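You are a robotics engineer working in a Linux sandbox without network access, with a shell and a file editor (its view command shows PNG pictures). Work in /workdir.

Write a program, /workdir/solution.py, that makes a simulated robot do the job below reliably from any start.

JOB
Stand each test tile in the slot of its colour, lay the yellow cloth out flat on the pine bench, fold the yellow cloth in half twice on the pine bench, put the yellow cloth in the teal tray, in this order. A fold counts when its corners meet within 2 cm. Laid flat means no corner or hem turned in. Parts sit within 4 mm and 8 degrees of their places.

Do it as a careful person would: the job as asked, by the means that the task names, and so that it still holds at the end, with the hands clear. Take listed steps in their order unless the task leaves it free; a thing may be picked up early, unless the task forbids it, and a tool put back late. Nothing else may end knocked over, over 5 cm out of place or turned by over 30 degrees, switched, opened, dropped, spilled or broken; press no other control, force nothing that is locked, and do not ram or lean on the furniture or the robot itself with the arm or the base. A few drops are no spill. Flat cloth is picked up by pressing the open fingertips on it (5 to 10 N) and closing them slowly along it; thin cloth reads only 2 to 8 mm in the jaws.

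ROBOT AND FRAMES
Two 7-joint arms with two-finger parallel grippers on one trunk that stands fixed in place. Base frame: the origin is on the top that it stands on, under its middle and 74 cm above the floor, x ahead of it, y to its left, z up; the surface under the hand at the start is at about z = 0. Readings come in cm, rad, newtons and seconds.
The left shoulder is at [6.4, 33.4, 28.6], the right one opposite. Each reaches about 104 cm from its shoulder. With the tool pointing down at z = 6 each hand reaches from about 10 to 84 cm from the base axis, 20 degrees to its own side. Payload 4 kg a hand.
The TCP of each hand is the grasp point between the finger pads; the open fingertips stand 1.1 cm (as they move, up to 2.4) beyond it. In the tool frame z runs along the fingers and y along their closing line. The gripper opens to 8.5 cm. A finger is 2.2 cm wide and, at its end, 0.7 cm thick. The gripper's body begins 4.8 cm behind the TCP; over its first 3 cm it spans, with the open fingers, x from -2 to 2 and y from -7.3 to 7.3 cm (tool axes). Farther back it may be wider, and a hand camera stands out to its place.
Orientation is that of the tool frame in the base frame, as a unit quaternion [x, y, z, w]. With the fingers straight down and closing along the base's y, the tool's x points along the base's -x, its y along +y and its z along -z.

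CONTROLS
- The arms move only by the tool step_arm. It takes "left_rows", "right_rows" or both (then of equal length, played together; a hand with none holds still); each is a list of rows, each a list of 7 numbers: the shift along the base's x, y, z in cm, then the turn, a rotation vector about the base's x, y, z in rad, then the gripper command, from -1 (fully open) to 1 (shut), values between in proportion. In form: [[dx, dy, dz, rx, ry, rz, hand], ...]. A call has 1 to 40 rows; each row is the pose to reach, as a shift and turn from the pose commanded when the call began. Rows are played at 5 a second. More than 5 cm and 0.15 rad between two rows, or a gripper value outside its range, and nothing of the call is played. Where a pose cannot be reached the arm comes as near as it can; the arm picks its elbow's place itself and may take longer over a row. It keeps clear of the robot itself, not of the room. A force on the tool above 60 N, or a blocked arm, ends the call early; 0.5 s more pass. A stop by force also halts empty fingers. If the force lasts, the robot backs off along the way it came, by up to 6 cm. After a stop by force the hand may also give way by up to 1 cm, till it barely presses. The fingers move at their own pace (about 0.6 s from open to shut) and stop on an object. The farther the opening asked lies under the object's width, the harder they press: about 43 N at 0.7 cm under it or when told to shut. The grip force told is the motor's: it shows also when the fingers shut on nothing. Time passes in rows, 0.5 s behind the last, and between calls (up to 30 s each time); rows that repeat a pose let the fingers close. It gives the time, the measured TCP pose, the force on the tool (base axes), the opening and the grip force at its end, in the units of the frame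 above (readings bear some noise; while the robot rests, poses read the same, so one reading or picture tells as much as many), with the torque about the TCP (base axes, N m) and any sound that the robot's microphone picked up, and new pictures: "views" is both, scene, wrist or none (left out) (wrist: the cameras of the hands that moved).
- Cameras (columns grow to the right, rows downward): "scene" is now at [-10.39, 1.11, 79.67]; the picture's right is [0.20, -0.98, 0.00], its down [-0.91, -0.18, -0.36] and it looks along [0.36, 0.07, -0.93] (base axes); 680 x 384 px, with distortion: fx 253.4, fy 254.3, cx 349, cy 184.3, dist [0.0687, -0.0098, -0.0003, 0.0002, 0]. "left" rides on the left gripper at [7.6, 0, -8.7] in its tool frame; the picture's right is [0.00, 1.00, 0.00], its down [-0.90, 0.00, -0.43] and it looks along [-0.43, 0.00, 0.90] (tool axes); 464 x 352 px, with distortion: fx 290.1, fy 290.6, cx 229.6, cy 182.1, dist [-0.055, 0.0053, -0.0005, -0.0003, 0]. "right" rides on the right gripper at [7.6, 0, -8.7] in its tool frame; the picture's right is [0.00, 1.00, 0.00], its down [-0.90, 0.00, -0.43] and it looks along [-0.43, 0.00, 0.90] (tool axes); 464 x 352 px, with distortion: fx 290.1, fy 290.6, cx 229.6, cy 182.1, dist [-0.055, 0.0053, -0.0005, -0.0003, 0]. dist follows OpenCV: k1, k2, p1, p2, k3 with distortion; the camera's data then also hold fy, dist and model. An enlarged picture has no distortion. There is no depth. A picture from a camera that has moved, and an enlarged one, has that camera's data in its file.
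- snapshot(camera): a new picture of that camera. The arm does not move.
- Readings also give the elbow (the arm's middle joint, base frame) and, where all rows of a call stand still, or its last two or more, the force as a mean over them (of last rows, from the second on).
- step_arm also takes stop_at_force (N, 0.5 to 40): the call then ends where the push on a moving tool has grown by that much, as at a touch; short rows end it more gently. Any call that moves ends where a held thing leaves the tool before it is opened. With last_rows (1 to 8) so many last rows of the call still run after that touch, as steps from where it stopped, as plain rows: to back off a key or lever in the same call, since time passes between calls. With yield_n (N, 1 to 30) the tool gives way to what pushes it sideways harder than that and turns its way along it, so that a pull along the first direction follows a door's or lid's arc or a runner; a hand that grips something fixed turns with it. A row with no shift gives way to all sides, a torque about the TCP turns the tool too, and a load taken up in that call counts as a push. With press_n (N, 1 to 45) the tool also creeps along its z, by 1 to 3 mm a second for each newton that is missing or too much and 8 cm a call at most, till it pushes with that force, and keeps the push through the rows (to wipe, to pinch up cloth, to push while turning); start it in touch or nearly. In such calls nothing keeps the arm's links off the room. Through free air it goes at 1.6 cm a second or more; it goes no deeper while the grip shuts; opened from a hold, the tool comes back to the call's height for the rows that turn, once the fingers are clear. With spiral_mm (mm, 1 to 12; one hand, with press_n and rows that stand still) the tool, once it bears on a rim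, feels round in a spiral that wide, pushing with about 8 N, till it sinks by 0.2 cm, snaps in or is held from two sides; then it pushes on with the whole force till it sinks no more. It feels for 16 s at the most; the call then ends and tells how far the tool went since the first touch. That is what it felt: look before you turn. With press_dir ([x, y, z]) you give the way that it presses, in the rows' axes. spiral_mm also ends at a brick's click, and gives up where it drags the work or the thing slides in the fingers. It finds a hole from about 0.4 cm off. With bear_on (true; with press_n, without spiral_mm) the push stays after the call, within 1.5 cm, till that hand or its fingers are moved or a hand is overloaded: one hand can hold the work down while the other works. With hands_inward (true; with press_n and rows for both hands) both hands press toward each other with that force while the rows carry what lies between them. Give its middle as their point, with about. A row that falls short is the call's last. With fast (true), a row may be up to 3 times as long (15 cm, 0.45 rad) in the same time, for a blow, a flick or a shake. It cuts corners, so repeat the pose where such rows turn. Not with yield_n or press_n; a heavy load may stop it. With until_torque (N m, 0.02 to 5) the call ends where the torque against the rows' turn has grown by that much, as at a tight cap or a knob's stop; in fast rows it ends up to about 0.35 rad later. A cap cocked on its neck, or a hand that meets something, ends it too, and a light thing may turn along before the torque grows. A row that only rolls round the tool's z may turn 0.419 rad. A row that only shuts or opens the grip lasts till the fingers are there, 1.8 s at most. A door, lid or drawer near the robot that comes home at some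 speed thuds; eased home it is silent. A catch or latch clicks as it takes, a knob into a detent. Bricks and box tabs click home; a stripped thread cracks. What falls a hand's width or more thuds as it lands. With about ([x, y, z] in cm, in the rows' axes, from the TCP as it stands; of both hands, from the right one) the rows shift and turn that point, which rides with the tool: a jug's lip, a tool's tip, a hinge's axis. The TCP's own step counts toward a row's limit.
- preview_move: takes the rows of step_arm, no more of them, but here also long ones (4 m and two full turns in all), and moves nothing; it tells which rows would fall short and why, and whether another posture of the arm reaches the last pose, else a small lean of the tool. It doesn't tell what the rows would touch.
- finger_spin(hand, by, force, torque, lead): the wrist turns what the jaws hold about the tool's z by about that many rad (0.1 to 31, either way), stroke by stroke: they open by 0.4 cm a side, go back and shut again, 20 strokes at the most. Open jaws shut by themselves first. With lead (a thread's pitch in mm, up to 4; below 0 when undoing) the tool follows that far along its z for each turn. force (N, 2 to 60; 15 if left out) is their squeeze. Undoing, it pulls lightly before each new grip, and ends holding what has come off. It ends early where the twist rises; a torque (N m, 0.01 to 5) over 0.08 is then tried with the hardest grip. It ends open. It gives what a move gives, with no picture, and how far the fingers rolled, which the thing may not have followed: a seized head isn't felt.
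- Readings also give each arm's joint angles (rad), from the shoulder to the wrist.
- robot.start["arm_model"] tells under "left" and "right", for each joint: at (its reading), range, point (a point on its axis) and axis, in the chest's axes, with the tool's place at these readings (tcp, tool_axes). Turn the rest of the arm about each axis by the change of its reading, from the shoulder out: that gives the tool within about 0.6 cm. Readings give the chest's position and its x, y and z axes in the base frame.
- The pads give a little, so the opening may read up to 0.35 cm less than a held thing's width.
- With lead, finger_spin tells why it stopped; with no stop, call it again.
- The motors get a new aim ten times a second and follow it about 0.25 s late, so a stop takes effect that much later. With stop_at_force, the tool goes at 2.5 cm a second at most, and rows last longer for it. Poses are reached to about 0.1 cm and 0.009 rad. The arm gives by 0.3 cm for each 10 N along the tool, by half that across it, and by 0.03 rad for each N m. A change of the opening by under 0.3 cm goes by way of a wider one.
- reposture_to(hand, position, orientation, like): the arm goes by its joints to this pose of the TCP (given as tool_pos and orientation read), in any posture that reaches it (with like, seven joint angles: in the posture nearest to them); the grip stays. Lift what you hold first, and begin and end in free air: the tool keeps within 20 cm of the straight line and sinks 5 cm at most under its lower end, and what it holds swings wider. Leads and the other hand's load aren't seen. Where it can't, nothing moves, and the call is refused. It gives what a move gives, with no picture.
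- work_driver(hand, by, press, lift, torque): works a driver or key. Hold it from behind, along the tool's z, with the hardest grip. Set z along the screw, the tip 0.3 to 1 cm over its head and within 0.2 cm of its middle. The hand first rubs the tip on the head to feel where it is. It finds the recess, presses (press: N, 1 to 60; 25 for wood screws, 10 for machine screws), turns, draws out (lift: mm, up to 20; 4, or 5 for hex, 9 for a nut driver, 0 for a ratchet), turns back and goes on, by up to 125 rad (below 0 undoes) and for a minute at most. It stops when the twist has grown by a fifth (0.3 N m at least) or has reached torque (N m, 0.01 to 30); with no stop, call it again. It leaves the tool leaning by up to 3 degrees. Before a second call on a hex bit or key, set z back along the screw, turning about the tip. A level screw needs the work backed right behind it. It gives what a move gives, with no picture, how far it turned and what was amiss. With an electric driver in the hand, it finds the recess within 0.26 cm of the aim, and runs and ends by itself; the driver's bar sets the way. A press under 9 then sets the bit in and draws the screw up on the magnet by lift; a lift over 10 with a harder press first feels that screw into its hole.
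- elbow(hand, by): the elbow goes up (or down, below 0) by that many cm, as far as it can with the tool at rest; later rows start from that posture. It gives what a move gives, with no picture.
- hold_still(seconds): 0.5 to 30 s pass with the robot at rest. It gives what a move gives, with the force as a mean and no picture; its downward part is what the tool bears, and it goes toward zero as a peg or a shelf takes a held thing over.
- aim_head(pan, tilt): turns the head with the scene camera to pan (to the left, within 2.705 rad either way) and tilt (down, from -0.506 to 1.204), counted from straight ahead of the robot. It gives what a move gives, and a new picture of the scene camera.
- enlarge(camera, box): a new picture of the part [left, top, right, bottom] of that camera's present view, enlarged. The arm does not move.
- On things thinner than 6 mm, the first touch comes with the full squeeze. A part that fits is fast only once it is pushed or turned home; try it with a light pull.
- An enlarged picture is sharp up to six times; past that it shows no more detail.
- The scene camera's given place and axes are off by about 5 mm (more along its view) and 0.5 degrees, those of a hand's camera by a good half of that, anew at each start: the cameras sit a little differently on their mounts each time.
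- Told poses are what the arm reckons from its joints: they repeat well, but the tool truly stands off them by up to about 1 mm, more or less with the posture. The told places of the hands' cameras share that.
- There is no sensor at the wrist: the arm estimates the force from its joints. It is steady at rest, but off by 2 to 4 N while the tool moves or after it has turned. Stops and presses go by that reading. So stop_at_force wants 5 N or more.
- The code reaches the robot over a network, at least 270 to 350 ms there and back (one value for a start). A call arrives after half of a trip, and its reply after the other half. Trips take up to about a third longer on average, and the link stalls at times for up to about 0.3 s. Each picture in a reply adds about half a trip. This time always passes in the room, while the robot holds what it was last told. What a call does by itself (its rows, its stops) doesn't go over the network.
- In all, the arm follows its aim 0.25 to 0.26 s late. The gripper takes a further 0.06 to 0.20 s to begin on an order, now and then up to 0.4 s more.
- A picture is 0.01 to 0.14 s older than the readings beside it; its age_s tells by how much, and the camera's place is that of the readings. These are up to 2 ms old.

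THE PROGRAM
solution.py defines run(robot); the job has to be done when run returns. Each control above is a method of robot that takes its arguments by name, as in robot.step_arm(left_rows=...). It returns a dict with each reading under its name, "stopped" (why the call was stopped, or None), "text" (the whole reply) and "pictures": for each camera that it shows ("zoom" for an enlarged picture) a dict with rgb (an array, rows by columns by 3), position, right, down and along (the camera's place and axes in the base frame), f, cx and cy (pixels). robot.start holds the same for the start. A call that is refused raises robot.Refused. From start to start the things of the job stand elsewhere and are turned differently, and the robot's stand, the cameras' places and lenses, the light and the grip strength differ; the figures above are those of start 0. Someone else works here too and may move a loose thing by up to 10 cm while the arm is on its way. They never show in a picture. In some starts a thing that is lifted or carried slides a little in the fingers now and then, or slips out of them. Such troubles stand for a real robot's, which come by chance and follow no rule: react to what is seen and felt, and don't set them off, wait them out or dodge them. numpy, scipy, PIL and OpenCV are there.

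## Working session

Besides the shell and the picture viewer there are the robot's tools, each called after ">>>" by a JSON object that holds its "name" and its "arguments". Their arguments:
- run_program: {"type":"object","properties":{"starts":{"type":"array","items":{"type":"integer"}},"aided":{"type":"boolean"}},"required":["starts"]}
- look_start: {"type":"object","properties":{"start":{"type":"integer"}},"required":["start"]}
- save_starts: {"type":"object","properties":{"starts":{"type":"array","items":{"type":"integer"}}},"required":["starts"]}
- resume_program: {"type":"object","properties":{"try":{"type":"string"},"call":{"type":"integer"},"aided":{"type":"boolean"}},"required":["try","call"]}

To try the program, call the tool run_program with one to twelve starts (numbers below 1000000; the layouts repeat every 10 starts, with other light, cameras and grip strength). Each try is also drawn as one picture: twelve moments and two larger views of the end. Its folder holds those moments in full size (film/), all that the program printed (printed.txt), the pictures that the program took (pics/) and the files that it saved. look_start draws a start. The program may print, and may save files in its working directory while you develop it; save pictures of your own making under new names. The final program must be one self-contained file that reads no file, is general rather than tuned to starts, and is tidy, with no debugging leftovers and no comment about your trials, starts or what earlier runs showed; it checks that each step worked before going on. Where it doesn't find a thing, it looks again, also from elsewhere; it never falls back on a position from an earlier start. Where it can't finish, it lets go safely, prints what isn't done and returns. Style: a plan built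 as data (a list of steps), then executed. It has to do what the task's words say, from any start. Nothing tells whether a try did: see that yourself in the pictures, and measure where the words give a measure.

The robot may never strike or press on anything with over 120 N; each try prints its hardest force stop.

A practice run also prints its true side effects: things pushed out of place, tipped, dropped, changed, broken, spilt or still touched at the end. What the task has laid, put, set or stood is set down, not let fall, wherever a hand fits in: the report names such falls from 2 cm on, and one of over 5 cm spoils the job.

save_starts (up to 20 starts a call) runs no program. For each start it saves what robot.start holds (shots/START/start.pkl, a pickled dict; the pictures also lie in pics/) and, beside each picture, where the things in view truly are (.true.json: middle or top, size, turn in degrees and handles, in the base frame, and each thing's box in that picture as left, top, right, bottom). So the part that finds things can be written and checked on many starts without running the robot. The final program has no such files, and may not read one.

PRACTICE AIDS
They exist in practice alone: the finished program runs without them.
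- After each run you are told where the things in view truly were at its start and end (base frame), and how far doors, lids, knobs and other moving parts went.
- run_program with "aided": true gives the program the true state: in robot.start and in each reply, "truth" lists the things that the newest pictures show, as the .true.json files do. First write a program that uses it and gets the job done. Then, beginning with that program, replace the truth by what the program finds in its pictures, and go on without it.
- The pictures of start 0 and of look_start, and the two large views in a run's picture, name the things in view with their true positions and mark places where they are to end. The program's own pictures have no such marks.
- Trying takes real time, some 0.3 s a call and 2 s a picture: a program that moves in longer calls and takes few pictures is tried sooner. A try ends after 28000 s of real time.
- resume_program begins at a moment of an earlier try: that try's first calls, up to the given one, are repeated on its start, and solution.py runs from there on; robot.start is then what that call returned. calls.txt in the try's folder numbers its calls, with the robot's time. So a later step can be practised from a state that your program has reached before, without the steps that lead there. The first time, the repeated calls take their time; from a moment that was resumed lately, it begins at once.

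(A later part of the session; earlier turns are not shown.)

```bash
cd /workdir; cat src/20_vision.py src/30_shape.py src/55_tiles.py
```

```text
# ---------------------------------------------------------------- vision

def axes_of(picture):
    return np.array([picture['right'], picture['down'], picture['along']], float)


def distortion(picture, x, y):
    k1, k2, p1, p2, k3 = picture.get('dist', [0] * 5)
    r2 = x * x + y * y
    radial = r2 * (k1 + r2 * (k2 + r2 * k3))
    return (x * radial + 2 * p1 * x * y + p2 * (r2 + 2 * x * x),
            y * radial + p1 * (r2 + 2 * y * y) + 2 * p2 * x * y)


def project(picture, points):
    local = (np.asarray(points, float) - picture['position']) @ axes_of(picture).T
    x, y = (np.clip(local[..., i] / np.maximum(local[..., 2], 0.1), -2, 2) for i in (0, 1))
    dx, dy = distortion(picture, x, y)
    return np.stack([picture['cx'] + picture['f'] * (x + dx),
                     picture['cy'] + picture.get('fy', picture['f']) * (y + dy)], -1)


def on_plane(picture, pixels, z):
    """Where the rays through these pixels meet the height z."""
    pixels = np.asarray(pixels, float)
    x = u = (pixels[..., 0] - picture['cx']) / picture['f']
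    y = v = (pixels[..., 1] - picture['cy']) / picture.get('fy', picture['f'])
    for _ in range(6):
        dx, dy = distortion(picture, x, y)
        x, y = u - dx, v - dy
    rays = np.stack([x, y, np.ones_like(x)], -1) @ axes_of(picture)
    origin = np.asarray(picture['position'], float)
    return origin[:2] + rays[..., :2] * ((z - origin[2]) / np.minimum(rays[..., 2:], -0.05))


def corrected(picture, error):
    """The picture with its camera shifted and turned by error, given in the camera's own axes."""
    axes = axes_of(picture)
    right, down, along = Rotation.from_rotvec(error[3:]).as_matrix() @ axes
    return dict(picture, position=picture['position'] + error[:3] @ axes, right=right, down=down, along=along)


def tints(picture):
    """Per pixel: redness, yellowness and lightness as logarithms, relative to the bench's wood."""
    level = np.log(cv2.GaussianBlur(picture['rgb'].astype(np.float32), (0, 0), 0.7) + 4)
    tint = np.dstack([level[..., 0] - level[..., 1], level[..., 1] - level[..., 2], level[..., 1]])
    woody = (tint[..., 0] > 0.22) & (tint[..., 0] < 0.7) & (np.abs(tint[..., 1] - 1.45 * tint[..., 0]) < 0.3)
    return tint - (np.median(tint[woody], 0) if woody.mean() > 0.03 else np.float32([0.35, 0.5, 4.5]))


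def is_yellow(red, yellow, light):
    """Full yellow, or the inner part of a patch that a sheen makes paler."""
    strength = np.where((yellow > -0.03) & (red > -0.36), yellow - 1.45 * red, 0)
    return ((strength > 0.33) & (yellow > 0.08)) | (cv2.erode(strength, disc(2)) > 0.2)


COLOURS = {
    'yellow': is_yellow,
    'teal': lambda red, yellow, light: (red < -0.5) & (yellow > -0.57) & (yellow < -0.28),
    'blue': lambda red, yellow, light: (red < -0.38) & (yellow < -0.55),
    'green': lambda red, yellow, light: (red < -0.48) & (yellow > -0.25),
    'red': lambda red, yellow, light: (red > 0.15) & (yellow - red < -0.55),
    'cream': lambda red, yellow, light: (red < -0.19) & (red > -0.42) & (yellow > -0.47) & (yellow < -0.05)
    & (light > 0.3) & (light > cv2.dilate(cv2.blur(light, (3, 3)), disc(5)) - 0.2),
}


def coloured(picture, colour):
    if 'tints' not in picture:
        picture['tints'] = tints(picture)
    return COLOURS[colour](*np.moveaxis(picture['tints'], 2, 0))


def unobstructed(picture):
    """The part of a hand's picture that neither its frame nor the fingers cut."""
    rows, columns = np.indices(picture['rgb'].shape[:2])
    clear = (rows > 1) & (rows < rows.max() - 1) & (columns > 1) & (columns < columns.max() - 1)
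    if 'gap' in picture:
        clear &= (rows < picture['cy'] + 30) | (np.abs(columns - picture['cx']) < 11.5 * picture['gap'] - 10)
    return clear


def disc(radius):
    return cv2.getStructuringElement(cv2.MORPH_ELLIPSE, (2 * radius + 1, 2 * radius + 1))


def evenly_spaced(loop):
    """A closed chain of cells, smoothed and with its points one cell apart."""
    loop = gaussian_filter1d(loop.astype(float), 1.2, axis=0, mode='wrap')
    loop = np.vstack([loop, loop[:1]])
    run = np.r_[0, np.cumsum(np.linalg.norm(np.diff(loop, axis=0), axis=1))]
    return np.stack([np.interp(np.arange(0, run[-1] + 0.01), run, loop[:, i]) for i in (0, 1)], -1)


class Patch:
    """The largest patch of one colour, seen from above on a level plane."""
    CELL, HALF = 0.2, 45

    def __init__(self, picture, colour, centre, z):
        self.picture, self.colour, self.z, self.origin = picture, colour, z, np.asarray(centre, float) - self.HALF
        steps = np.arange(0, 2 * self.HALF, self.CELL)
        x, y = np.meshgrid(self.origin[0] + steps, self.origin[1] + steps)
        pixels = project(picture, np.dstack([x, y, np.full_like(x, z)])).astype(np.float32)
        self.seen, self.raw = (cv2.remap(mask.astype(np.float32), pixels, None, cv2.INTER_LINEAR) > 0.5
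                               for mask in (unobstructed(picture), coloured(picture, colour)))
        mask = cv2.morphologyEx(np.uint8(self.raw & self.seen), cv2.MORPH_CLOSE, disc(2))
        contours = cv2.findContours(mask, cv2.RETR_EXTERNAL, cv2.CHAIN_APPROX_NONE)[0]
        self.mask, self.area = np.zeros_like(mask), 0.0
        if contours:
            contour = max(contours, key=cv2.contourArea)
            cv2.drawContours(self.mask, [contour], 0, 1, -1)
            self.area = self.mask.sum() * self.CELL ** 2
            self.outline = self.origin + evenly_spaced(contour[::-1, 0]) * self.CELL  # anticlockwise
            self.middle = self.origin + np.argwhere(self.mask).mean(0)[::-1] * self.CELL
            self.whole = bool(self.seen[cv2.dilate(self.mask, disc(2)) > 0].all())
            self.depths = cv2.distanceTransform(self.mask, cv2.DIST_L2, 5) * self.CELL

    def cells(self, points):
        index = np.round((np.asarray(points) - self.origin) / self.CELL).astype(int)
        index = np.clip(index, 0, len(self.mask) - 1)
        return index[..., 1], index[..., 0]

    def depth(self, points):
        """How far inside the patch the points lie."""
        return self.depths[self.cells(points)]

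    def unevenness(self, points):
        """How much the lightness varies among the points; ridges and flaps show in it."""
        pixels = project(self.picture, np.c_[points, np.full(len(points), self.z)])
        return float(map_coordinates(self.picture['tints'][..., 2], pixels.T[::-1], order=1, mode='nearest').std())

    def deepest(self):
        return self.origin + np.array(np.unravel_index(self.depths.argmax(), self.depths.shape))[::-1] * self.CELL

    def rectangle(self):
        """Middle, the axis nearest to x, and the sizes along and across it."""
        middle, sizes, degrees = cv2.minAreaRect(self.outline.astype(np.float32))
        angle = wrap(np.radians(degrees), PI / 2)
        swapped = abs(wrap(np.radians(degrees) - angle, PI)) > 0.1
        return np.array(middle), toward(angle), np.array(sizes[::-1] if swapped else sizes)

    def unmoved(self, picture, slack):
        """Whether a new picture shows the patch's outline within slack of where it was."""
        new, rim = Patch(picture, self.colour, self.origin + self.HALF, self.z), disc(int(slack / self.CELL))
        near = cv2.dilate(self.mask, disc(int(8 / self.CELL))) > 0
        gone = (cv2.erode(self.mask & self.raw, rim) > 0) & new.seen & (cv2.dilate(np.uint8(new.raw), disc(2)) == 0)
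        come = (cv2.dilate(self.mask, rim) == 0) & near & (new.mask > 0)
        return (gone.sum() + come.sum()) * self.CELL ** 2 < 5


def blobs(picture, colour, least):
    """The pixels of each patch of a colour that has at least so many, largest first."""
    mask = cv2.morphologyEx(np.uint8(coloured(picture, colour)), cv2.MORPH_OPEN, disc(1))
    count, labels, stats, _ = cv2.connectedComponentsWithStats(mask)
    order = sorted(range(1, count), key=lambda i: -stats[i, cv2.CC_STAT_AREA])
    return [np.argwhere(labels == i)[:, ::-1] for i in order if stats[i, cv2.CC_STAT_AREA] >= least]


def glimpse(picture, colour, z):
    """Roughly where the largest patch of a colour within the arms' reach lies, or None."""
    spots = [on_plane(picture, pixels.mean(0), z) for pixels in blobs(picture, colour, 25)]
    return next((spot for spot in spots if 8 < spot[0] < 65 and abs(spot[1]) < 110), None)


# ---------------------------------------------------------------- the cloth's outline

SIDE = 27.6


def stretch(cloth, index, start, end):
    """The outline from start to end, in cm along it from its point of this index."""
    steps = np.arange(start / cloth.CELL, end / cloth.CELL, np.sign(end - start)).astype(int)
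    return cloth.outline[(index + steps) % len(cloth.outline)]


def line_through(points):
    """Middle, direction and roughness of a run of points."""
    middle = points.mean(0)
    way = np.linalg.svd(points - middle, full_matrices=False)[2][0]
    return middle, way * np.sign(way @ (points[-1] - points[0])), float(np.std((points - middle) @ across(way)))


class Landmark:
    """A point of the outline, the lines that leave it, and how like a true corner it looks."""

    def __init__(self, cloth, index):
        self.index, self.at = index % len(cloth.outline), cloth.outline[index % len(cloth.outline)]
        a, self.forward, rough_a = line_through(stretch(cloth, index, 0.8, 5))
        b, self.backward, rough_b = line_through(stretch(cloth, index, -0.8, -5))
        angle = (heading(self.backward) - heading(self.forward)) % (2 * PI)
        if 0.8 < angle < 2.2:
            meeting = a + self.forward * np.linalg.solve(np.c_[self.forward, -self.backward], b - a)[0]
            self.at = meeting if length(meeting - self.at) < 0.9 else self.at
        inside = [self.at + u * self.forward + v * self.backward
                  for u, v in itertools.product(np.arange(0.7, 5, 0.5), repeat=2) if u + v < 6.5]
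        square = np.exp(-((angle - PI / 2) / 0.33) ** 2 - (max(rough_a, rough_b) / 0.25) ** 2)
        smooth = np.exp(-(cloth.unevenness(inside) / 0.07) ** 2)
        self.trueness = max(square * (0.55 + 0.45 * smooth), np.interp(angle, [1.1, 2.0], [0.4, 0]))


def corners_of(cloth):
    outline, reach = cloth.outline, int(2 / cloth.CELL)
    ahead, behind = np.roll(outline, -reach, 0) - outline, outline - np.roll(outline, reach, 0)
    turn = wrap(np.arctan2(ahead[:, 1], ahead[:, 0]) - np.arctan2(behind[:, 1], behind[:, 0]))
    sharpest = np.max([np.roll(turn, shift) for shift in range(-reach, reach + 1)], 0)
    return [Landmark(cloth, index) for index in np.flatnonzero((turn == sharpest) & (turn > 0.5))]


def flank_end(cloth, corner, sign):
    """Where the outline stops running straight on from a corner."""
    flank = stretch(cloth, corner.index, 0, sign * SIDE)
    count = 10
    while count < len(flank) and np.abs((flank[:count] - flank[0]) @ across(unit(flank[count] - flank[0]))).max() < 0.7:
        count += 2
    return Landmark(cloth, corner.index + sign * (count - 10))


def straightness(cloth, start, end):
    """Near one where the outline runs straight from start to end, else near zero."""
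    run = (end.index - start.index) % len(cloth.outline) * cloth.CELL
    inward = (stretch(cloth, start.index, 0, run) - start.at) @ across(unit(end.at - start.at))
    return np.exp(-(inward.min() / 2) ** 2 - (inward.max() / 3) ** 2)


def pairs_of(cloth, doubtful):
    """Pairs of places to hold, best first, as (merit, straightness, one, other); a whole hem is best."""
    corners = corners_of(cloth)
    pairs = list(itertools.combinations(corners, 2))
    pairs += [(corner, flank_end(cloth, corner, sign)) for corner in corners for sign in (1, -1)]
    rated = []
    for a, b in pairs:
        span, trueness = length(b.at - a.at), np.sort([a.trueness, b.trueness])
        if span > 14:
            straight = max(straightness(cloth, a, b), straightness(cloth, b, a))
            hem = straight * np.interp(span, [14, 22, 26, SIDE + 0.8, SIDE + 2], [0.3, 0.55, 1, 1, 0])
            merit = trueness @ [0.6, 1] + hem * (0.3 + trueness[1]) + 0.5 * min(span, 24) / 24
            merit -= 0.25 * sum(length(end.at - spot) < 6 for spot in doubtful for end in (a, b))
            rated.append((merit, straight, a, b))
    return sorted(rated, key=lambda pair: -pair[0])


class Quadrangle:
    """The outline as four straight edges: where they meet, and how far the cloth falls short of that."""

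    def __init__(self, cloth):
        outline, angle = cloth.outline, heading(cloth.rectangle()[1])
        ends = np.array([(outline @ toward(angle + PI / 4 + k * PI / 2)).argmax() for k in range(4)])
        runs = np.maximum((np.roll(ends, -1) - ends) % len(outline), 10) * cloth.CELL
        edges = [line_through(stretch(cloth, end, 0.12 * run, 0.88 * run)) for end, run in zip(ends, runs)]
        self.tips = outline[ends]
        self.corners = np.array([a + u * np.linalg.lstsq(np.c_[u, -v], b - a, rcond=None)[0][0]
                                 for (a, u, _), (b, v, _) in zip(edges[-1:] + edges[:-1], edges)])
        self.sides = np.linalg.norm(self.tips - np.roll(self.tips, 1, 0), axis=1)
        self.diagonals = np.linalg.norm(self.tips[:2] - self.tips[2:], axis=1)
        self.shortfalls = cdist(self.corners, outline)
        self.bluntness = self.shortfalls.min(1).max()
        self.waviness = max(edge[2] for edge in edges)

    def edge(self, way):
        """The middle of the edge that faces this way, and the way inward from it."""
        ends = (self.corners + self.tips) / 2
        k = ((ends + np.roll(ends, 1, 0)) @ way).argmax()
        return (ends[k] + ends[k - 1]) / 2, across(unit(self.tips[k] - self.tips[k - 1]))


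def tucked_corner(cloth):
    """The middle of the edge at which the bluntest corner is turned in, and the way outward from it."""
    shape = Quadrangle(cloth)
    k = shape.shortfalls.min(1).argmax()
    middle, way, _ = line_through(stretch(cloth, shape.shortfalls[k].argmin(), -1.2, 1.2))
    return middle + way * ((shape.corners[k] - middle) @ way), -across(way)


def lies_flat(cloth, slack=0.0):
    shape = Quadrangle(cloth)
    return (cloth.area > 0.95 * SIDE ** 2 and shape.bluntness < 0.95 + slack and shape.waviness < 0.33
            and shape.sides.min() > 25.6 - slack and shape.diagonals.mean() > 37.2 - slack)


# ---------------------------------------------------------------- placing the tiles

TILE_GRIP_DEPTH, TILE_GAP = 2.6, 3.4
TILE_HANG = TILE_WIDTH - TILE_GRIP_DEPTH


def find_rest(job):
    """Find the rest and, from views of it from three sides, how the right camera sits."""
    rig = job.rig
    for y in [hint[1] + 6 for hint in job.tile_hints[:1]] + [-70, -40, -90, -10]:
        views, spot = [], np.array([WORK_X, y])
        for yaw, height in ((0, 42), (PI, 36), (PI / 2, 29)):
            picture = rig.look(spot, height, [yaw], job.aside('left', spot[1] + 50))
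            found = rest_in(picture, job.rest)
            if found:
                job.rest, spot = found[0], found[0].middle
                views.append((picture, found[1]))
        error = camera_error(views, job.rest) if len(views) > 1 else None
        if error is not None:
            rig.camera_error = error
            job.rest = (rest_in(corrected(views[-1][0], error), job.rest) or [job.rest])[0]
            return
    raise Trouble('the rest with its slots is not to be seen')


def rest_unmoved(job, picture, least):
    return len(job.rest.matches(marks_in(picture), 0.35)) >= least


def tile_yaw(angle):
    """The yaw that closes the fingers across a tile of this heading."""
    return PI / 2 + wrap(angle - PI / 2, PI)


def survey_tile(job, colour):
    """Look at the rest and round it until the tile is seen."""
    for height, turn in ((38, 0), (50, 0), (44, PI / 2), (44, -PI / 2)):
        spot = job.rest.middle + (job.tiles_at - job.rest.middle) / 2 if job.tiles_at is not None else job.rest.middle
        picture = job.rig.look(spot, height + 6 * (job.tiles_at is None), [tile_yaw(job.rest.angle + PI / 2) + turn])
        found = rest_in(picture, job.rest)
        if not found:
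            continue
        if len(found[1]) >= 6 or not rest_unmoved(job, picture, 3):
            job.rest = found[0]
        tile = tile_in(picture, colour, job.rest, job.rest.middle, 27)
        if tile:
            return tile
    raise Trouble(f'the {colour} tile is not to be seen')


def is_seated(rest, colour, tile):
    return (abs(tile.top - SLOT_FLOOR_Z - TILE_WIDTH) < 0.1 and length(tile.middle - rest.slot(colour)) < 0.5
            and abs(wrap(tile.angle - rest.angle - PI / 2, PI)) < 0.14)


def holds_tile(rig):
    return abs(rig.gap('right') - TILE_THICKNESS) < 0.45


def pick_tile(job, colour, tile):
    """Look again from just above a standing tile and grip its top; give the grip, or None."""
    rig = job.rig
    above = pose(tile.middle, tile.top + 5, tile_yaw(tile.angle), gap=OPEN)
    if not rig.move({'right': above}, hold=2, views='wrist'):
        return None
    near = tile_in(rig.picture('right'), colour, job.rest, tile.middle, 6)
    if not near or not near.standing or length(near.middle - tile.middle) > 1.5:
        return None
    grip = pose(near.middle, near.top - TILE_GRIP_DEPTH, tile_yaw(near.angle), gap=TILE_GAP)
    rig.move({'right': [altered(grip, z=near.top + z) for z in (4.5, 4, 3, 2, 1)]})
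    if rig.move({'right': grip}, step=0.9):
        rig.move({'right': altered(grip, gap=0)}, hold=1)
        if holds_tile(rig):
            return altered(grip, gap=0)
    job.let_go(['right'], TILE_GAP)
    return None


def lower_tile(rig, floor):
    """Lower the held tile until it bears; tell whether it came down to the floor."""
    rig.move({'right': altered(rig.aim['right'], z=floor + TILE_HANG - 0.2)}, step=0.5, stop_at_force=8)
    return rig.measured('right')[2] < floor + TILE_HANG + 0.5


def seat_tile(job, colour, grip):
    """Carry the held tile over the others and lower it into its slot, or else put it back."""
    rig, rest = job.rig, job.rest
    over = SLOT_FLOOR_Z + TILE_WIDTH + 0.6 + TILE_HANG
    above = pose(rest.slot(colour), REST_Z + 0.7 + TILE_HANG, tile_yaw(rest.angle + PI / 2))
    rig.move({'right': [altered(grip, z=over), altered(grip, z=over + 0.1), altered(above, z=over + 0.1),
                        altered(above, z=over)]}, step=2.2, hold=1, views='wrist')
    if holds_tile(rig):
        if rest_unmoved(job, rig.picture('right'), 2):
            rig.move({'right': above}, step=1.5)
            if lower_tile(rig, SLOT_FLOOR_Z):
                return job.let_go(['right'], 2.6)
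        rig.move({'right': [altered(rig.aim['right'], z=over), altered(grip, z=over), altered(grip, z=grip[2] + 1.2)]}, step=2.2)
        lower_tile(rig, grip[2] - TILE_HANG)
    job.let_go(['right'], TILE_GAP)


def place_tile(job, colour):
    for _ in range(6):
        tile = survey_tile(job, colour)
        if is_seated(job.rest, colour, tile):
            return
        if not tile.standing:
            raise Trouble(f'the {colour} tile lies flat')
        if job.tiles_at is None:
            job.tiles_at = tile.middle
        grip = pick_tile(job, colour, tile)
        if grip is not None:
            seat_tile(job, colour, grip)
    raise Trouble(f'the {colour} tile does not go into its slot')
```

```bash
cd /workdir; cat src/40_parts.py dev/hooks.py dev/x1.py dev/xlib.py dev/x2.py dev/build.sh dev/f4.py; ls runs
```

```text
# ---------------------------------------------------------------- the rest and the tiles

TILE_COLOURS = ('green', 'red', 'cream', 'blue')
TILE_WIDTH, TILE_THICKNESS = 6.0, 1.6
BOARD_Z, SLOT_FLOOR_Z, REST_Z = 0.9, 2.1, 3.7
NEAREST_X, BENCH_EDGE_X = 18.0, 57.5
MARKS_APART, SLOT_PITCH, REST_SIZE = 8.25, 4.6, np.array([19.6, 9.6])


def marks_in(picture):
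    """The patches that have the size of a slot's colour mark, as (colour, pixel, place)."""
    marks, clear = [], unobstructed(picture)
    for colour in TILE_COLOURS:
        for pixels in blobs(picture, colour, 12):
            points = on_plane(picture, pixels, REST_Z).astype(np.float32)
            narrow, wide = sorted(cv2.minAreaRect(points)[1])
            blur = 2.5 * length(picture['position'] - np.r_[points[0], REST_Z]) / picture['f']
            if 1.0 - blur < narrow < 1.6 and 2.05 - blur < wide < 2.7 and clear[pixels[:, 1], pixels[:, 0]].all():
                marks.append((colour, project(picture, np.r_[points.mean(0), REST_Z]), points.mean(0)))
    return marks


class Rest:
    """The slotted rest: its middle, the heading of its row of slots and their colours in order."""

    def __init__(self, middle, angle, order):
        self.middle, self.angle, self.order = np.asarray(middle, float), angle, order

    def slot(self, colour):
        return self.middle + toward(self.angle) * SLOT_PITCH * (self.order.index(colour) - 1.5)

    def mark(self, colour, side):
        return self.slot(colour) + across(toward(self.angle)) * side * MARKS_APART / 2

    def footprint(self, margin):
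        axis = toward(self.angle)
        signs = np.array(list(itertools.product((1, -1), repeat=2)))
        return self.middle + (signs * (REST_SIZE / 2 + margin)) @ np.array([axis, across(axis)])

    def covers(self, spot, margin):
        axis = toward(self.angle)
        return (np.abs([(spot - self.middle) @ axis, (spot - self.middle) @ across(axis)]) < REST_SIZE / 2 + margin).all()

    def matches(self, marks, within):
        return [(colour, side, pixel, place) for colour, pixel, place in marks for side in (1, -1)
                if length(place - self.mark(colour, side)) < within]

    def fitted(self, matches):
        def errors(v):
            rest = Rest(v[:2], v[2], self.order)
            return np.concatenate([rest.mark(colour, side) - place for colour, side, _, place in matches])

        v = least_squares(errors, np.r_[self.middle, self.angle], loss='soft_l1', f_scale=0.05).x
        return Rest(v[:2], v[2], self.order)


def rests_through(picture, marks, order):
    """The rests that pairs of marks allow: of one slot or, on the camera's side, of two slots."""
    for (colour, _, a), (other, _, b) in itertools.permutations(marks, 2):
        if colour == other and abs(length(b - a) - MARKS_APART) < 0.7:
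            angle = heading(across(b - a))
            for colours in [order] if order else itertools.permutations(TILE_COLOURS):
                yield Rest((a + b) / 2 - toward(angle) * SLOT_PITCH * (colours.index(colour) - 1.5), angle, colours)
        elif order and abs(length(b - a) - SLOT_PITCH * (order.index(other) - order.index(colour))) < 0.7 and colour != other:
            row = unit(b - a)
            side = across(row) * np.sign(across(row) @ (picture['position'][:2] - a))
            yield Rest(a - side * MARKS_APART / 2 - row * SLOT_PITCH * (order.index(colour) - 1.5), heading(row), order)


def rest_in(picture, known=None):
    """The rest that most marks in the picture agree on, with those marks; None if too few do."""
    marks, order = marks_in(picture), known and known.order
    rests = [known] * (known is not None) + list(rests_through(picture, marks, order))
    rest, matches = max(((rest, rest.matches(marks, 0.8)) for rest in rests), key=lambda found: len(found[1]), default=(None, []))
    enough = len(matches) >= 3 if known else len({match[0] for match in matches}) == 4
    return (rest.fitted(matches), matches) if enough else None


def camera_error(views, rest):
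    """How the camera sits off its told place, from views (picture, matched marks) of one rest."""
    def errors(v):
        found = Rest(v[6:8], v[8], rest.order)
        misses = [project(corrected(picture, v[:6]), [np.r_[found.mark(colour, side), REST_Z] for colour, side, _, _ in matches])
                  - [match[2] for match in matches] for picture, matches in views]
        return np.r_[np.concatenate(misses).ravel() / 0.6, v[:3] / 0.25, v[3:6] / 0.004]

    fit = least_squares(errors, np.r_[np.zeros(6), rest.middle, rest.angle], loss='soft_l1', x_scale='jac')
    return fit.x[:6] if np.median(np.abs(fit.fun[:-6])) < 1.5 and length(fit.x[:3]) < 1.2 else None


class Tile:
    """A tile as a box: the middle and heading of its top face, that face's height and its depth."""

    def __init__(self, middle, angle, top):
        self.middle, self.angle, self.top = np.asarray(middle, float), angle, top
        self.standing = top > TILE_WIDTH - 0.5
        self.depth, self.height = (TILE_THICKNESS, TILE_WIDTH) if self.standing else (TILE_WIDTH, TILE_THICKNESS)

    def points(self, shares, z):
        axis = toward(self.angle)
        xy = self.middle + (np.asarray(shares) * [TILE_WIDTH / 2, self.depth / 2]) @ np.array([axis, across(axis)])
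        return np.c_[xy, np.full(len(xy), z)]

    def silhouette(self, picture):
        square = [(1, 1), (1, -1), (-1, -1), (-1, 1)]
        box = np.vstack([self.points(square, z) for z in (self.top, self.top - self.height)])
        pixels = project(picture, box)
        return pixels[cv2.convexHull(pixels.astype(np.float32), returnPoints=False)[:, 0]]


def fit_tile(picture, pixels, top, ground, marks, sides_show):
    """The box whose top face lies within a patch that lies within its silhouette, and the misfit."""
    mask = np.zeros(picture['rgb'].shape[:2], np.uint8)
    mask[pixels[:, 1], pixels[:, 0]] = 1
    edge = max(cv2.findContours(mask, cv2.RETR_EXTERNAL, cv2.CHAIN_APPROX_NONE)[0], key=len)[:, 0]
    cv2.drawContours(mask, [edge], 0, 1, -1)
    outside = cv2.distanceTransform(np.uint8((mask == 0) & unobstructed(picture)), cv2.DIST_L2, 5)
    for mark in marks:
        clear = np.linalg.norm(on_plane(picture, edge, REST_Z) - mark, axis=1) > 1.6
        edge = edge[clear] if clear.sum() > 20 else edge
    edge = edge[np.linspace(0, len(edge) - 1, 60).astype(int)].astype(float)
    run = np.linspace(-1, 1, 9)
    rim = np.array([(a, b) for a in run for b in run if max(abs(a), abs(b)) == 1])

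    def errors(v):
        tile = Tile(v[:2], v[2], top)
        face, hull = project(picture, tile.points(rim, top)), tile.silhouette(picture)
        sides = np.roll(hull, -1, 0) - hull
        normals = np.c_[sides[:, 1], -sides[:, 0]] / (np.linalg.norm(sides, axis=1)[:, None] + 1e-9)
        beyond = ((edge[:, None] - hull) * normals).sum(2).max(1) + 1
        foot = project(picture, tile.points(rim[::3], max(top - tile.height, ground)))
        bare = [map_coordinates(outside, points.T[::-1], order=1, mode='nearest') for points in (face, foot)]
        return np.r_[bare[0], 0.5 * sides_show * bare[1], np.maximum(beyond, 0)]

    points = on_plane(picture, pixels, top)
    guesses = [np.r_[spot, angle] for angle in np.arange(12) * PI / 12
               for spot in (points.mean(0), on_plane(picture, pixels.mean(0), top * 0.7))]
    guesses.sort(key=lambda v: np.abs(errors(v)).sum())
    fits = [least_squares(errors, v, loss='soft_l1', x_scale=[1, 1, 0.3], max_nfev=25) for v in guesses[:3]]
    fit = min(fits, key=lambda fit: fit.cost)
    scale = length(picture['position'] - np.r_[fit.x[:2], top]) / picture['f']
    return Tile(fit.x[:2], fit.x[2], top), float(np.sqrt(np.mean(fit.fun ** 2)) * scale)


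def tile_in(picture, colour, rest, near, within):
    """The tile of this colour that fits the picture best within a distance of a spot, or None."""
    marks, found = [rest.mark(colour, side) for side in (1, -1)], []
    for pixels in blobs(picture, colour, 60)[:8]:
        points = on_plane(picture, pixels, REST_Z + 1).astype(np.float32)
        spot = points.mean(0)
        if 4.5 < max(cv2.minAreaRect(points)[1]) < 17 and length(spot - near) < within and NEAREST_X < spot[0] < BENCH_EDGE_X + 2:
            if rest.covers(spot, 0):
                tops = [SLOT_FLOOR_Z + TILE_WIDTH, REST_Z + TILE_WIDTH, REST_Z + TILE_THICKNESS]
            else:
                tops = [BOARD_Z + TILE_WIDTH, TILE_WIDTH, BOARD_Z + TILE_THICKNESS, TILE_THICKNESS]
            for rank, top in enumerate(tops):
                tile, misfit = fit_tile(picture, pixels, top, REST_Z * rest.covers(spot, 0), marks, colour != 'cream')
                found.append((misfit + (0.1 if rest.covers(spot, 0) else 0.025) * min(rank, 1), tile))
                if misfit < 0.05:
                    break
    misfit, tile = min(found, key=lambda fit: fit[0], default=(np.inf, None))
    return tile if misfit < 0.25 else None


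# ---- dev hooks
import json as _json, traceback as _tb, time as _time
_LOG = open('log.txt', 'w')
def log(*a):
    print(*a, file=_LOG, flush=True)
_TRUTH = {}
def true_corners():
    t = _TRUTH.get('yellow cloth'); return np.array(t['own_corners']) if t else None
def cloth_text():
    t = _TRUTH.get('yellow cloth')
    if not t: return ''
    c = np.array(t['own_corners']); d = lambda i, j: np.linalg.norm(c[i] - c[j])
    return 'open %.2f sides %s diag %.1f %.1f z %s' % (t['lies_open'], [round(float(d(i, (i + 1) % 4)), 1) for i in range(4)], d(0, 2), d(1, 3), c[:, 2].tolist())
_call = Rig.call
def _logged(self, control, **k):
    try: r = _call(self, control, **k)
    except self.robot.Refused as e: log('REFUSED', control, str(e)[:200]); raise
    self.n = getattr(self, 'n', 0) + 1
    if control == 'preview_move':
        log('   > preview', self.n, r['text'][:330].replace('\n', ' | ')); return r
    for t in r.get('truth') or []:
        old = _TRUTH.get(t['name']); _TRUTH[t['name']] = t
        if old and 'centre' in t and t['name'] != 'yellow cloth' and (length(np.subtract(t['centre'], old['centre'])) > 0.15 or t.get('tilt') != old.get('tilt')):
            log('      moved', t['name'], old['centre'], '->', t['centre'], t.get('yaw'), t.get('tilt'))
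    who = [f.name for f in _tb.extract_stack() if f.name not in ('_logged', 'press', 'play', 'move', 'travel', 'wrapper', '<module>', '<lambda>')][-2:]
    c = true_corners()
    log('#%d %.1f' % (self.n, self.state['t']), '/'.join(who), *['%s%s g%.2f F%.0f' % (h[0], (self.measured(h)[:6].round(2)).tolist(), self.gap(h), self.state[h + '_wrist_force'][2]) for h in HANDS if h + '_rows' in k],
        c.tolist() if c is not None and who[-1] in ('pinch', 'unpinch', 'carry', 'release', 'stow', 'look', 'tug', 'draw_into_tray', 'scoop', 'untuck') else '', 'STOP ' + r['stopped'][:200] if r.get('stopped') else '')
    for h in HANDS:
        q, e = self.state[h + '_joint angles'], np.array(self.state[h + '_elbow'])
        off = length(e - arm_points(h, self.aim[h])[0][9])
        if control == 'reposture_to' and h == k['hand']: log('      REPO', np.round(q, 1).tolist(), e.round().tolist(), np.round(k['like'], 1).tolist(), self.measured(h).round(1).tolist())
        if h + '_rows' in k and (abs(q[0]) > 2.3 or abs(q[2]) > 2.3 or abs(q[4]) > 2.3 or e[0] < 0 or r.get('stopped')): log('      POST', h, np.round(q, 1).tolist(), e.round().tolist())
    if 'short' in (r.get('text') or '') or 'spiral_mm' in k: log('      TEXT', [l for l in r['text'].split('\n') if 'short' in l], [np.round(self.state[h + '_elbow']).tolist() for h in HANDS])
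    return r
Rig.call = _logged
_find = Job.find
def _found(self, thing, yaws=None):
    p = _find(self, thing, yaws); r = p.rectangle()
    if thing == 'cloth':
        self.k = getattr(self, 'k', 0) + 1
        cv2.imwrite('c%02d.png' % self.k, draw_patch(p.picture, p, true=true_corners(), half=22))
        log('== cloth', self.k, 't', self.rig.state['t'], r[0].round(1), r[2].round(1), 'misfit', np.round([Quadrangle(p).bluntness, Quadrangle(p).waviness], 2), cloth_text())
    else: log('== tray', r[0].round(2), round(np.degrees(heading(r[1])), 1), r[2].round(1), _TRUTH.get('teal tray', {}).get('centre'), _TRUTH.get('teal tray', {}).get('yaw'))
    return p
Job.find = _found
def _spy(name, show):
    f = globals()[name]
    def wrapper(*a, **k):
        t0 = _time.process_time(); r = f(*a, **k); log('   >', name, show(r, *a), '(%.1fs)' % (_time.process_time() - t0)); return r
    globals()[name] = wrapper
_spy('tile_in', lambda t, p, c, *a: (c, t and (t.middle.round(2).tolist(), round(float(np.degrees(t.angle % PI)), 1), t.top), [_TRUTH.get(c + ' test tile', {}).get(k) for k in ('centre', 'yaw', 'tilt')]))
_spy('rest_in', lambda r, *a: (r and (r[0].middle.round(2).tolist(), round(float(np.degrees(r[0].angle)), 1), len(r[1])), [_TRUTH.get('curing rest', {}).get(k) for k in ('centre', 'yaw')]))
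_spy('camera_error', lambda r, *a: r if r is None else r.round(4).tolist())
_spy('rest_unmoved', lambda r, *a: r)
_un = Patch.unmoved
def _unm(self, p, slack):
    r = _un(self, p, slack)
    if not r: log('   > MOVED?', self.colour)
    return r
Patch.unmoved = _unm
def spread_text():
    if true_corners() is None: return ''
    c = true_corners(); d = cdist(c, c).max()
    return 'spread %.1f %s' % (d, np.c_[c[:, :2] - c[:, :2].mean(0), c[:, 2]].round(1).tolist())
_ROLE = {}
def roles(name, way):
    c = true_corners(); F = np.c_[way, across(way)]
    try:
        if name == 'fold1':
            i, o = np.flatnonzero(_ROLE['inner']), np.flatnonzero(~_ROLE['inner']); i = i[np.argsort(c[i, :2] @ across(way))]
            return 'top-bottom R,L %s' % [((c[o[np.linalg.norm(c[o] - c[k], axis=1).argmin()], :2] - c[k, :2]) @ F).round(1).tolist() for k in i]
        o = [int(np.flatnonzero((_ROLE['bottom'] == b) & (_ROLE['inner'] == i))[0]) for b, i in ((1, 0), (1, 1), (0, 1), (0, 0))]
        return 'spread %.1f BO BI TI TO %s' % (cdist(c, c).max(), np.c_[(c[o, :2] - c[:, :2].mean(0)) @ F, c[o, 2]].round(1).tolist())
    except Exception: return spread_text()
def _crease(f, key):
    def g(job, cloth):
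        r = f(job, cloth); _ROLE[key] = (true_corners()[:, :2] - cloth.middle) @ r[1] > 0; return r
    return g
def _step(f, name):
    def g(job, *a):
        try: f(job, *a)
        except Exception as e:
            log('RES', name, 'FAILED', repr(e)); _ROLE['failed'] = True
            if not isinstance(e, Trouble): log(_tb.format_exc()); raise Trouble('crash')
            raise
        finally:
            t = job.rig.state['t']
            if name == 'flat': log('RES flat', job.k, t, cloth_text())
            if name == 'fold1': log('RES fold1', t, roles(name, FOLD1_WAY), cloth_text()[:40])
            if name == 'fold2': log('RES fold2', t, roles(name, AHEAD))
            if name == 'stow': log('RES stow', t, STOW_Z, roles(name, AHEAD), 'corners off tray middle', (true_corners()[:, :2].mean(0) - _TRUTH['teal tray']['centre'][:2]).round(1))
    return g
_f2 = Job.find
def _capped(self, *a):
    if self.rig.state['t'] > CAP: raise Trouble('time cap')
    return _f2(self, *a)
Job.find = _capped
_run = run
def run(robot):
    global STOW_Z
    n = int(robot.start['pictures']['scene']['rgb'].sum())
    STOW_Z = (0.65, 0.4)[n % 2]
    names = {SPREAD: 'flat', 'fold the cloth in half': 'fold1', 'fold the cloth in half again': 'fold2', 'put the cloth in the tray': 'stow'}
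    for i, (name, f, a, back) in enumerate(PLAN):
        if f is fold: a = (_crease(a[0], 'inner' if a[0] is first_crease else 'bottom'), *a[1:])
        PLAN[i] = (name, _step(f, names.get(name, name)), a, back)
    if n // 2 % TILE_EVERY: PLAN[:] = [s for s in PLAN if 'slot' not in s[0]]
    _run(robot)
CAP, TILE_EVERY = 800, 4
MAXTRY, LENGTHWISE, TUG_ORDER, STOW = 11, 1.5, 1, 0
def quick_job(robot, y):
    job = Job.__new__(Job); job.rig = Rig(robot); job.rest = job.tiles_at = job.tray_home = None
    job.place = np.array([WORK_X, y]); job.last_seen = {'cloth': job.place.copy(), 'tray': None}
    return job
def defects():
    c = true_corners()[:, :2]
    s = [length(c[i] - c[(i + 1) % 4]) for i in range(4)]
    return [round(float(SIDE * 2 ** .5 - length(c[i] - c[(i + 2) % 4])), 1) for i in range(2)], np.round(SIDE - np.array(s), 1).tolist(), true_corners()[:, 2].tolist(), _TRUTH['yellow cloth']['lies_open']
def up(job, hands, z=HOVER_Z):
    job.rig.move({h: altered(job.rig.aim[h], z=z) for h in hands}, views='wrist')
def rub(job, strokes, force, speed=0.6):
    """strokes: hand -> (start pose, end pose)"""
    rig = job.rig
    rig.travel({h: altered(a, z=5) for h, (a, b) in strokes.items()})
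    rig.move({h: altered(a, z=0.6 - tip_shortfall(a[6]) + length(a[4:6])) for h, (a, b) in strokes.items()}, step=2.5)
    n = int(max(max(length(b[:2] - a[:2]), abs(b[6] - a[6])) for a, b in strokes.values()) / speed) + 3
    shares = np.r_[np.zeros(5), np.linspace(0, 1, n), 1]
    rig.play({h: [altered(a + s * (b - a), z=rig.aim[h][2]) for s in shares] for h, (a, b) in strokes.items()}, press_n=force, press_dir=[0, 0, -1])
    up(job, list(strokes))
def bear(job, hand, p, force):
    rig = job.rig
    rig.travel({hand: altered(p, z=5)}); rig.move({hand: altered(p, z=0.6 + length(p[4:6]))}, step=2.5)
    rig.play({hand: [rig.aim[hand]] * 6}, press_n=force, press_dir=[0, 0, -1], bear_on=True)
_SHOTS = []
def shot(job, name, hands=HANDS):
    row = []
    for h in hands:
        im = job.rig.call('snapshot', camera=h)['pictures'][h]['rgb'][110:330, 100:364].copy()
        cv2.putText(im, h[0] + ' ' + name, (3, 14), 0, 0.5, (255, 255, 255), 1); row.append(im)
    _SHOTS.append(np.vstack(row)); n = 6
    rows = [np.hstack((_SHOTS[i:i + n] + [_SHOTS[0] * 0] * n)[:n]) for i in range(0, len(_SHOTS), n)]
    cv2.imwrite('shots.png', np.vstack(rows)[..., ::-1]); log('SHOT', name, true_corners().tolist())
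def hem_grips(job, cloth, side, a=1.65, b=2.85, gap=4.0):
    middle, axis, sizes = cloth.rectangle(); grips = {}
    for s, hand in zip((1, -1), HANDS):
        xy = middle + side * axis * (sizes[0] / 2 - a) + s * across(axis) * (sizes[1] / 2 - b)
        grips[hand] = min(grip_options(hand, xy, across(axis), gap), key=lambda o: o[0] + 0.5 * abs(o[1][3] - PI))[1]
    hold = Hold(job, cloth, grips, True); hold.way = side; hold.hang = SIDE
    return hold
def local(grips):
    P = np.array([grips[h][:2] for h in HANDS]); side = unit(P[0] - P[1]); c = true_corners()
    return np.c_[(c[:, :2] - P[1]) @ -across(side), (c[:, :2] - P[1]) @ side, c[:, 2]].round(1).tolist()
def open_pressed(job, gap, force=12):
    rig = job.rig
    rig.move({h: altered(rig.aim[h], z=0.5 + length(rig.aim[h][4:6])) for h in HANDS}, step=1.5, despite_loss=True)
    rig.play({h: [altered(rig.aim[h], gap=gap * s) for s in np.r_[np.zeros(5), np.linspace(0, 1, 8)[1:]]] for h in HANDS}, press_n=force)
    up(job, HANDS)
def zoom(job, hand, name, box=(140, 120, 320, 280)):
    r = job.rig.call('enlarge', camera=hand, box=list(box)); im = cv2.resize(r['pictures']['zoom']['rgb'], (315, 280), interpolation=cv2.INTER_AREA)
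    cv2.putText(im, hand[0] + ' ' + name, (3, 14), 0, 0.5, (255, 255, 255), 1); _SHOTS.append(im); n = 6
    rows = [np.hstack((_SHOTS[i:i + n] + [_SHOTS[0] * 0] * n)[:n]) for i in range(0, len(_SHOTS), n)]
    cv2.imwrite('shots.png', np.vstack(rows)[..., ::-1])
def run(robot):
    job = quick_job(robot, -26); rig = job.rig; job.last_seen['cloth'] = np.array([35, -26.]); job.tray_home = np.array([45.7, -33.]); job.last_seen['tray'] = np.array([45.7, -57])
    cloth = job.find('cloth'); c = true_corners()[:, :2]; m = c.mean(0)
    far = c[np.argsort(-c[:, 0])[:2]]; far = far[np.argsort(far[:, 1])]; right = c[np.argsort(c[:, 1])[:2]]; right = right[np.argsort(right[:, 0])]
    for name, (a, b), along, variant in (('A', far, 2.0, 0), ('B', far, 25, 1), ('C', right, 2.0, 2)):
        t = unit(b - a); out = across(t) * np.sign(across(t) @ (a - m)); hem = a + t * along
        grip = min(grip_options('right', hem - out * 0.8, out, 3.4), key=lambda o: o[0] + abs(o[1][3] - PI / 2 - .5))[1]; grip = altered(grip, lean=(0, 0))
        # outer face at u, inner face at -2.5
        def st(u, z, lean=0.0, inner=-2.5): return altered(grip, hem + out * (u + inner) / 2, z, lean=-out * lean, gap=u - inner)
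        rig.travel({'right': st(0.9, 4), 'left': job.aside('left', -10)})
        rig.move({'right': st(0.9, -0.15)}, step=1.5, hold=1); zoom(job, 'right', name + ' down F%.0f' % rig.state['right_wrist_force'][2])
        if variant == 0: legs = [[st(.5, -.15), st(.1, -.15), st(-.2, -.15), st(-.5, -.1)], [st(-.8, .15), st(-1.1, .5), st(-1.4, .85)], [st(-1.8, 1.0), st(-1.8, 1.0), st(-1.8, .6), st(-1.8, .25)], [st(-2.1, .25), st(-2.5, .25), st(-2.5, .25)]]
        if variant == 1:
            def rot(u, lean): return st(u, -0.15 + (u + 2.5) / 2 * np.sin(lean) + 0.7 * np.sin(lean), lean)
            legs = [[st(.5, -.15), st(.1, -.15), st(-.2, -.15)], [rot(-.35, .1), rot(-.5, .2), rot(-.65, .3)], [st(-1.1, 1.0, .3), st(-1.5, 1.1, .2), st(-1.8, 1.1, .1), st(-1.8, .7), st(-1.8, .25)], [st(-2.1, .25), st(-2.5, .25), st(-2.5, .25)]]
        if variant == 2: legs = [[st(.4, -.15), st(0, -.15, inner=-2.7), st(-.3, -.15, inner=-3)], [st(-.8, .2, inner=-3.5), st(-1.3, .6, inner=-4), st(-1.8, 1.0, inner=-4)], [st(-2.3, 1.3, inner=-4), st(-3, 1.4, inner=-4), st(-3.3, 1.2, inner=-4), st(-3.3, .3, inner=-4)], [st(-3.6, .25, inner=-4), st(-4, .25, inner=-4), st(-4, .25, inner=-4)]]
        for k, leg in enumerate(legs):
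            rig.move({'right': leg}, despite_loss=True); zoom(job, 'right', '%s %d' % (name, k)); log('OFF', name, k, rig.gap('right'), true_corners().tolist())
        rig.move({'right': altered(rig.aim['right'], z=3.5)}, step=1.5, despite_loss=True); zoom(job, 'right', name + ' up %.2f' % rig.gap('right')); log('OFF', name, 'up', rig.gap('right'), true_corners().tolist())
        rig.move({'right': [st(-2.5, 0.6), st(1.5, 0.5), st(1.5, 0.5), st(1.5, 6)]}, step=1.5, despite_loss=True); c2 = true_corners(); log('OFF', name, 'end', c2.tolist())
#!/bin/bash
# dev/build.sh extra...   (no args: the final program)
cd /workdir
if [ $# = 0 ]; then cat src/*.py > solution.py; else cat src/*.py dev/ids_gen.py dev/draw.py dev/hooks.py "$@" > solution.py; fi
python3 -m py_compile solution.py && python3 -m pyflakes solution.py 2>/dev/null | head
# stages of every fold: python3 dev/f4.py fold1|fold2 runs...
import re,sys,numpy as np
np.set_printoptions(suppress=True)
def parse(l):
    m=re.search(r'(\[\[.*\]\])',l); hs=re.findall(r'([lr])\[(.*?)\] g(\S+) F(\S+)',l)
    return (np.array(eval(m.group(1))),np.array([eval(h[1]) for h in hs]),hs,l.split()[2].split('/')[-1],'STOP' in l) if m and l.startswith('#') and len(hs)==2 else None
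def folds(f, which):
    L=open(f+'/log.txt').read().split('\n'); res=[i for i,l in enumerate(L) if l.startswith('RES') and 'FAILED' not in l]
    for a,b in zip(res,res[1:]):
        if L[b].startswith('RES '+which):
            P=[p for p in map(parse,L[a:b]) if p]; pins=[i for i,p in enumerate(P) if p[3]=='pinch']
            if len(pins)<3 or P[-2][3]=='unpinch': continue
            P=P[pins[-3]:]; out=[]
            for c,H,hs,w,stop in P:
                if w!='look': side=H[0,:2]-H[1,:2]; span=np.linalg.norm(side); side/=span; ax=np.array([side[1],-side[0]]); O=H[1,:2]
                out.append((w,np.c_[(c[:,:2]-O)@ax,(c[:,:2]-O)@side,c[:,2]],[float(h[2]) for h in hs],H[1,2],[h[3] for h in hs],stop,span))
            c=out[0][1]; o=np.argsort(-c[:,0])
            yield f[5:],L[b],out,o
if __name__=='__main__':
    for name,line,out,o in folds_all if 0 else [x for f in sys.argv[2:] for x in folds(f,sys.argv[1])]:
        c=out[0][1]
        if sys.argv[1]=='fold1': o=np.r_[sorted(o[:2],key=lambda k:c[k,1]),sorted(o[2:],key=lambda k:c[k,1])]
        else:
            L=open('runs/'+name+'/log.txt').read().split('\n'); k=L.index(line); c1=np.array(eval(re.search(r'(\[\[.*\]\])',[l for l in L[:k] if l.startswith('#') and '[[' in l][-1]).group(1)))
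            ro=np.array(eval(line.split('TO ')[1])); rel=np.c_[c1[:,:2]-c1[:,:2].mean(0),c1[:,2]]; o=np.array([np.linalg.norm(rel-r,axis=1).argmin() for r in ro])
        print('##',name,line[4:32],'span %.1f'%out[0][6])
        for w,c,g,z,F,stop,_ in out[:-1]: print('  ',w[:4],'%.2f/%.2f'%tuple(g),'z%.1f'%z,'F'+'/'.join(F),str(c[o].round(1).tolist()).replace(' ',''),'STOP'*stop)
002_start1
003_start0
004_start0
005_start0
005_start2
005_start3
005_start5
006_start0
006_start10
006_start2
006_start3
006_start5
006_start6
006_start7
006_start9
007_start7
008_start7
009_start7
010_start7
011_start7
012_start7
013_start7
014_start7
015_start7
016_start0
016_start1
016_start10
016_start11
016_start2
016_start3
016_start4
016_start5
016_start6
016_start7
016_start8
016_start9
017_start0
017_start1
017_start10
017_start11
017_start2
017_start3
017_start4
017_start5
017_start6
017_start7
017_start8
017_start9
018_start0
019_start0
019_start1
019_start10
019_start11
019_start2
019_start3
019_start4
019_start5
019_start6
019_start7
019_start8
019_start9
020_start4
021_start4
022_start4
023_start4
024_start4
025_start4
026_start0
027_start0
028_start4
029_start4
030_start0
030_start1
030_start10
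030_start11
030_start2
030_start3
030_start4
030_start5
030_start6
030_start7
030_start8
030_start9
031_start2
032_start0
032_start1
032_start10
032_start11
032_start2
032_start3
032_start4
032_start5
032_start6
032_start7
032_start8
032_start9
033_start4
034_start4
035_start4
036_start12
036_start13
036_start14
036_start15
036_start16
036_start17
036_start18
036_start19
036_start20
036_start21
036_start22
036_start23
037_start4
```

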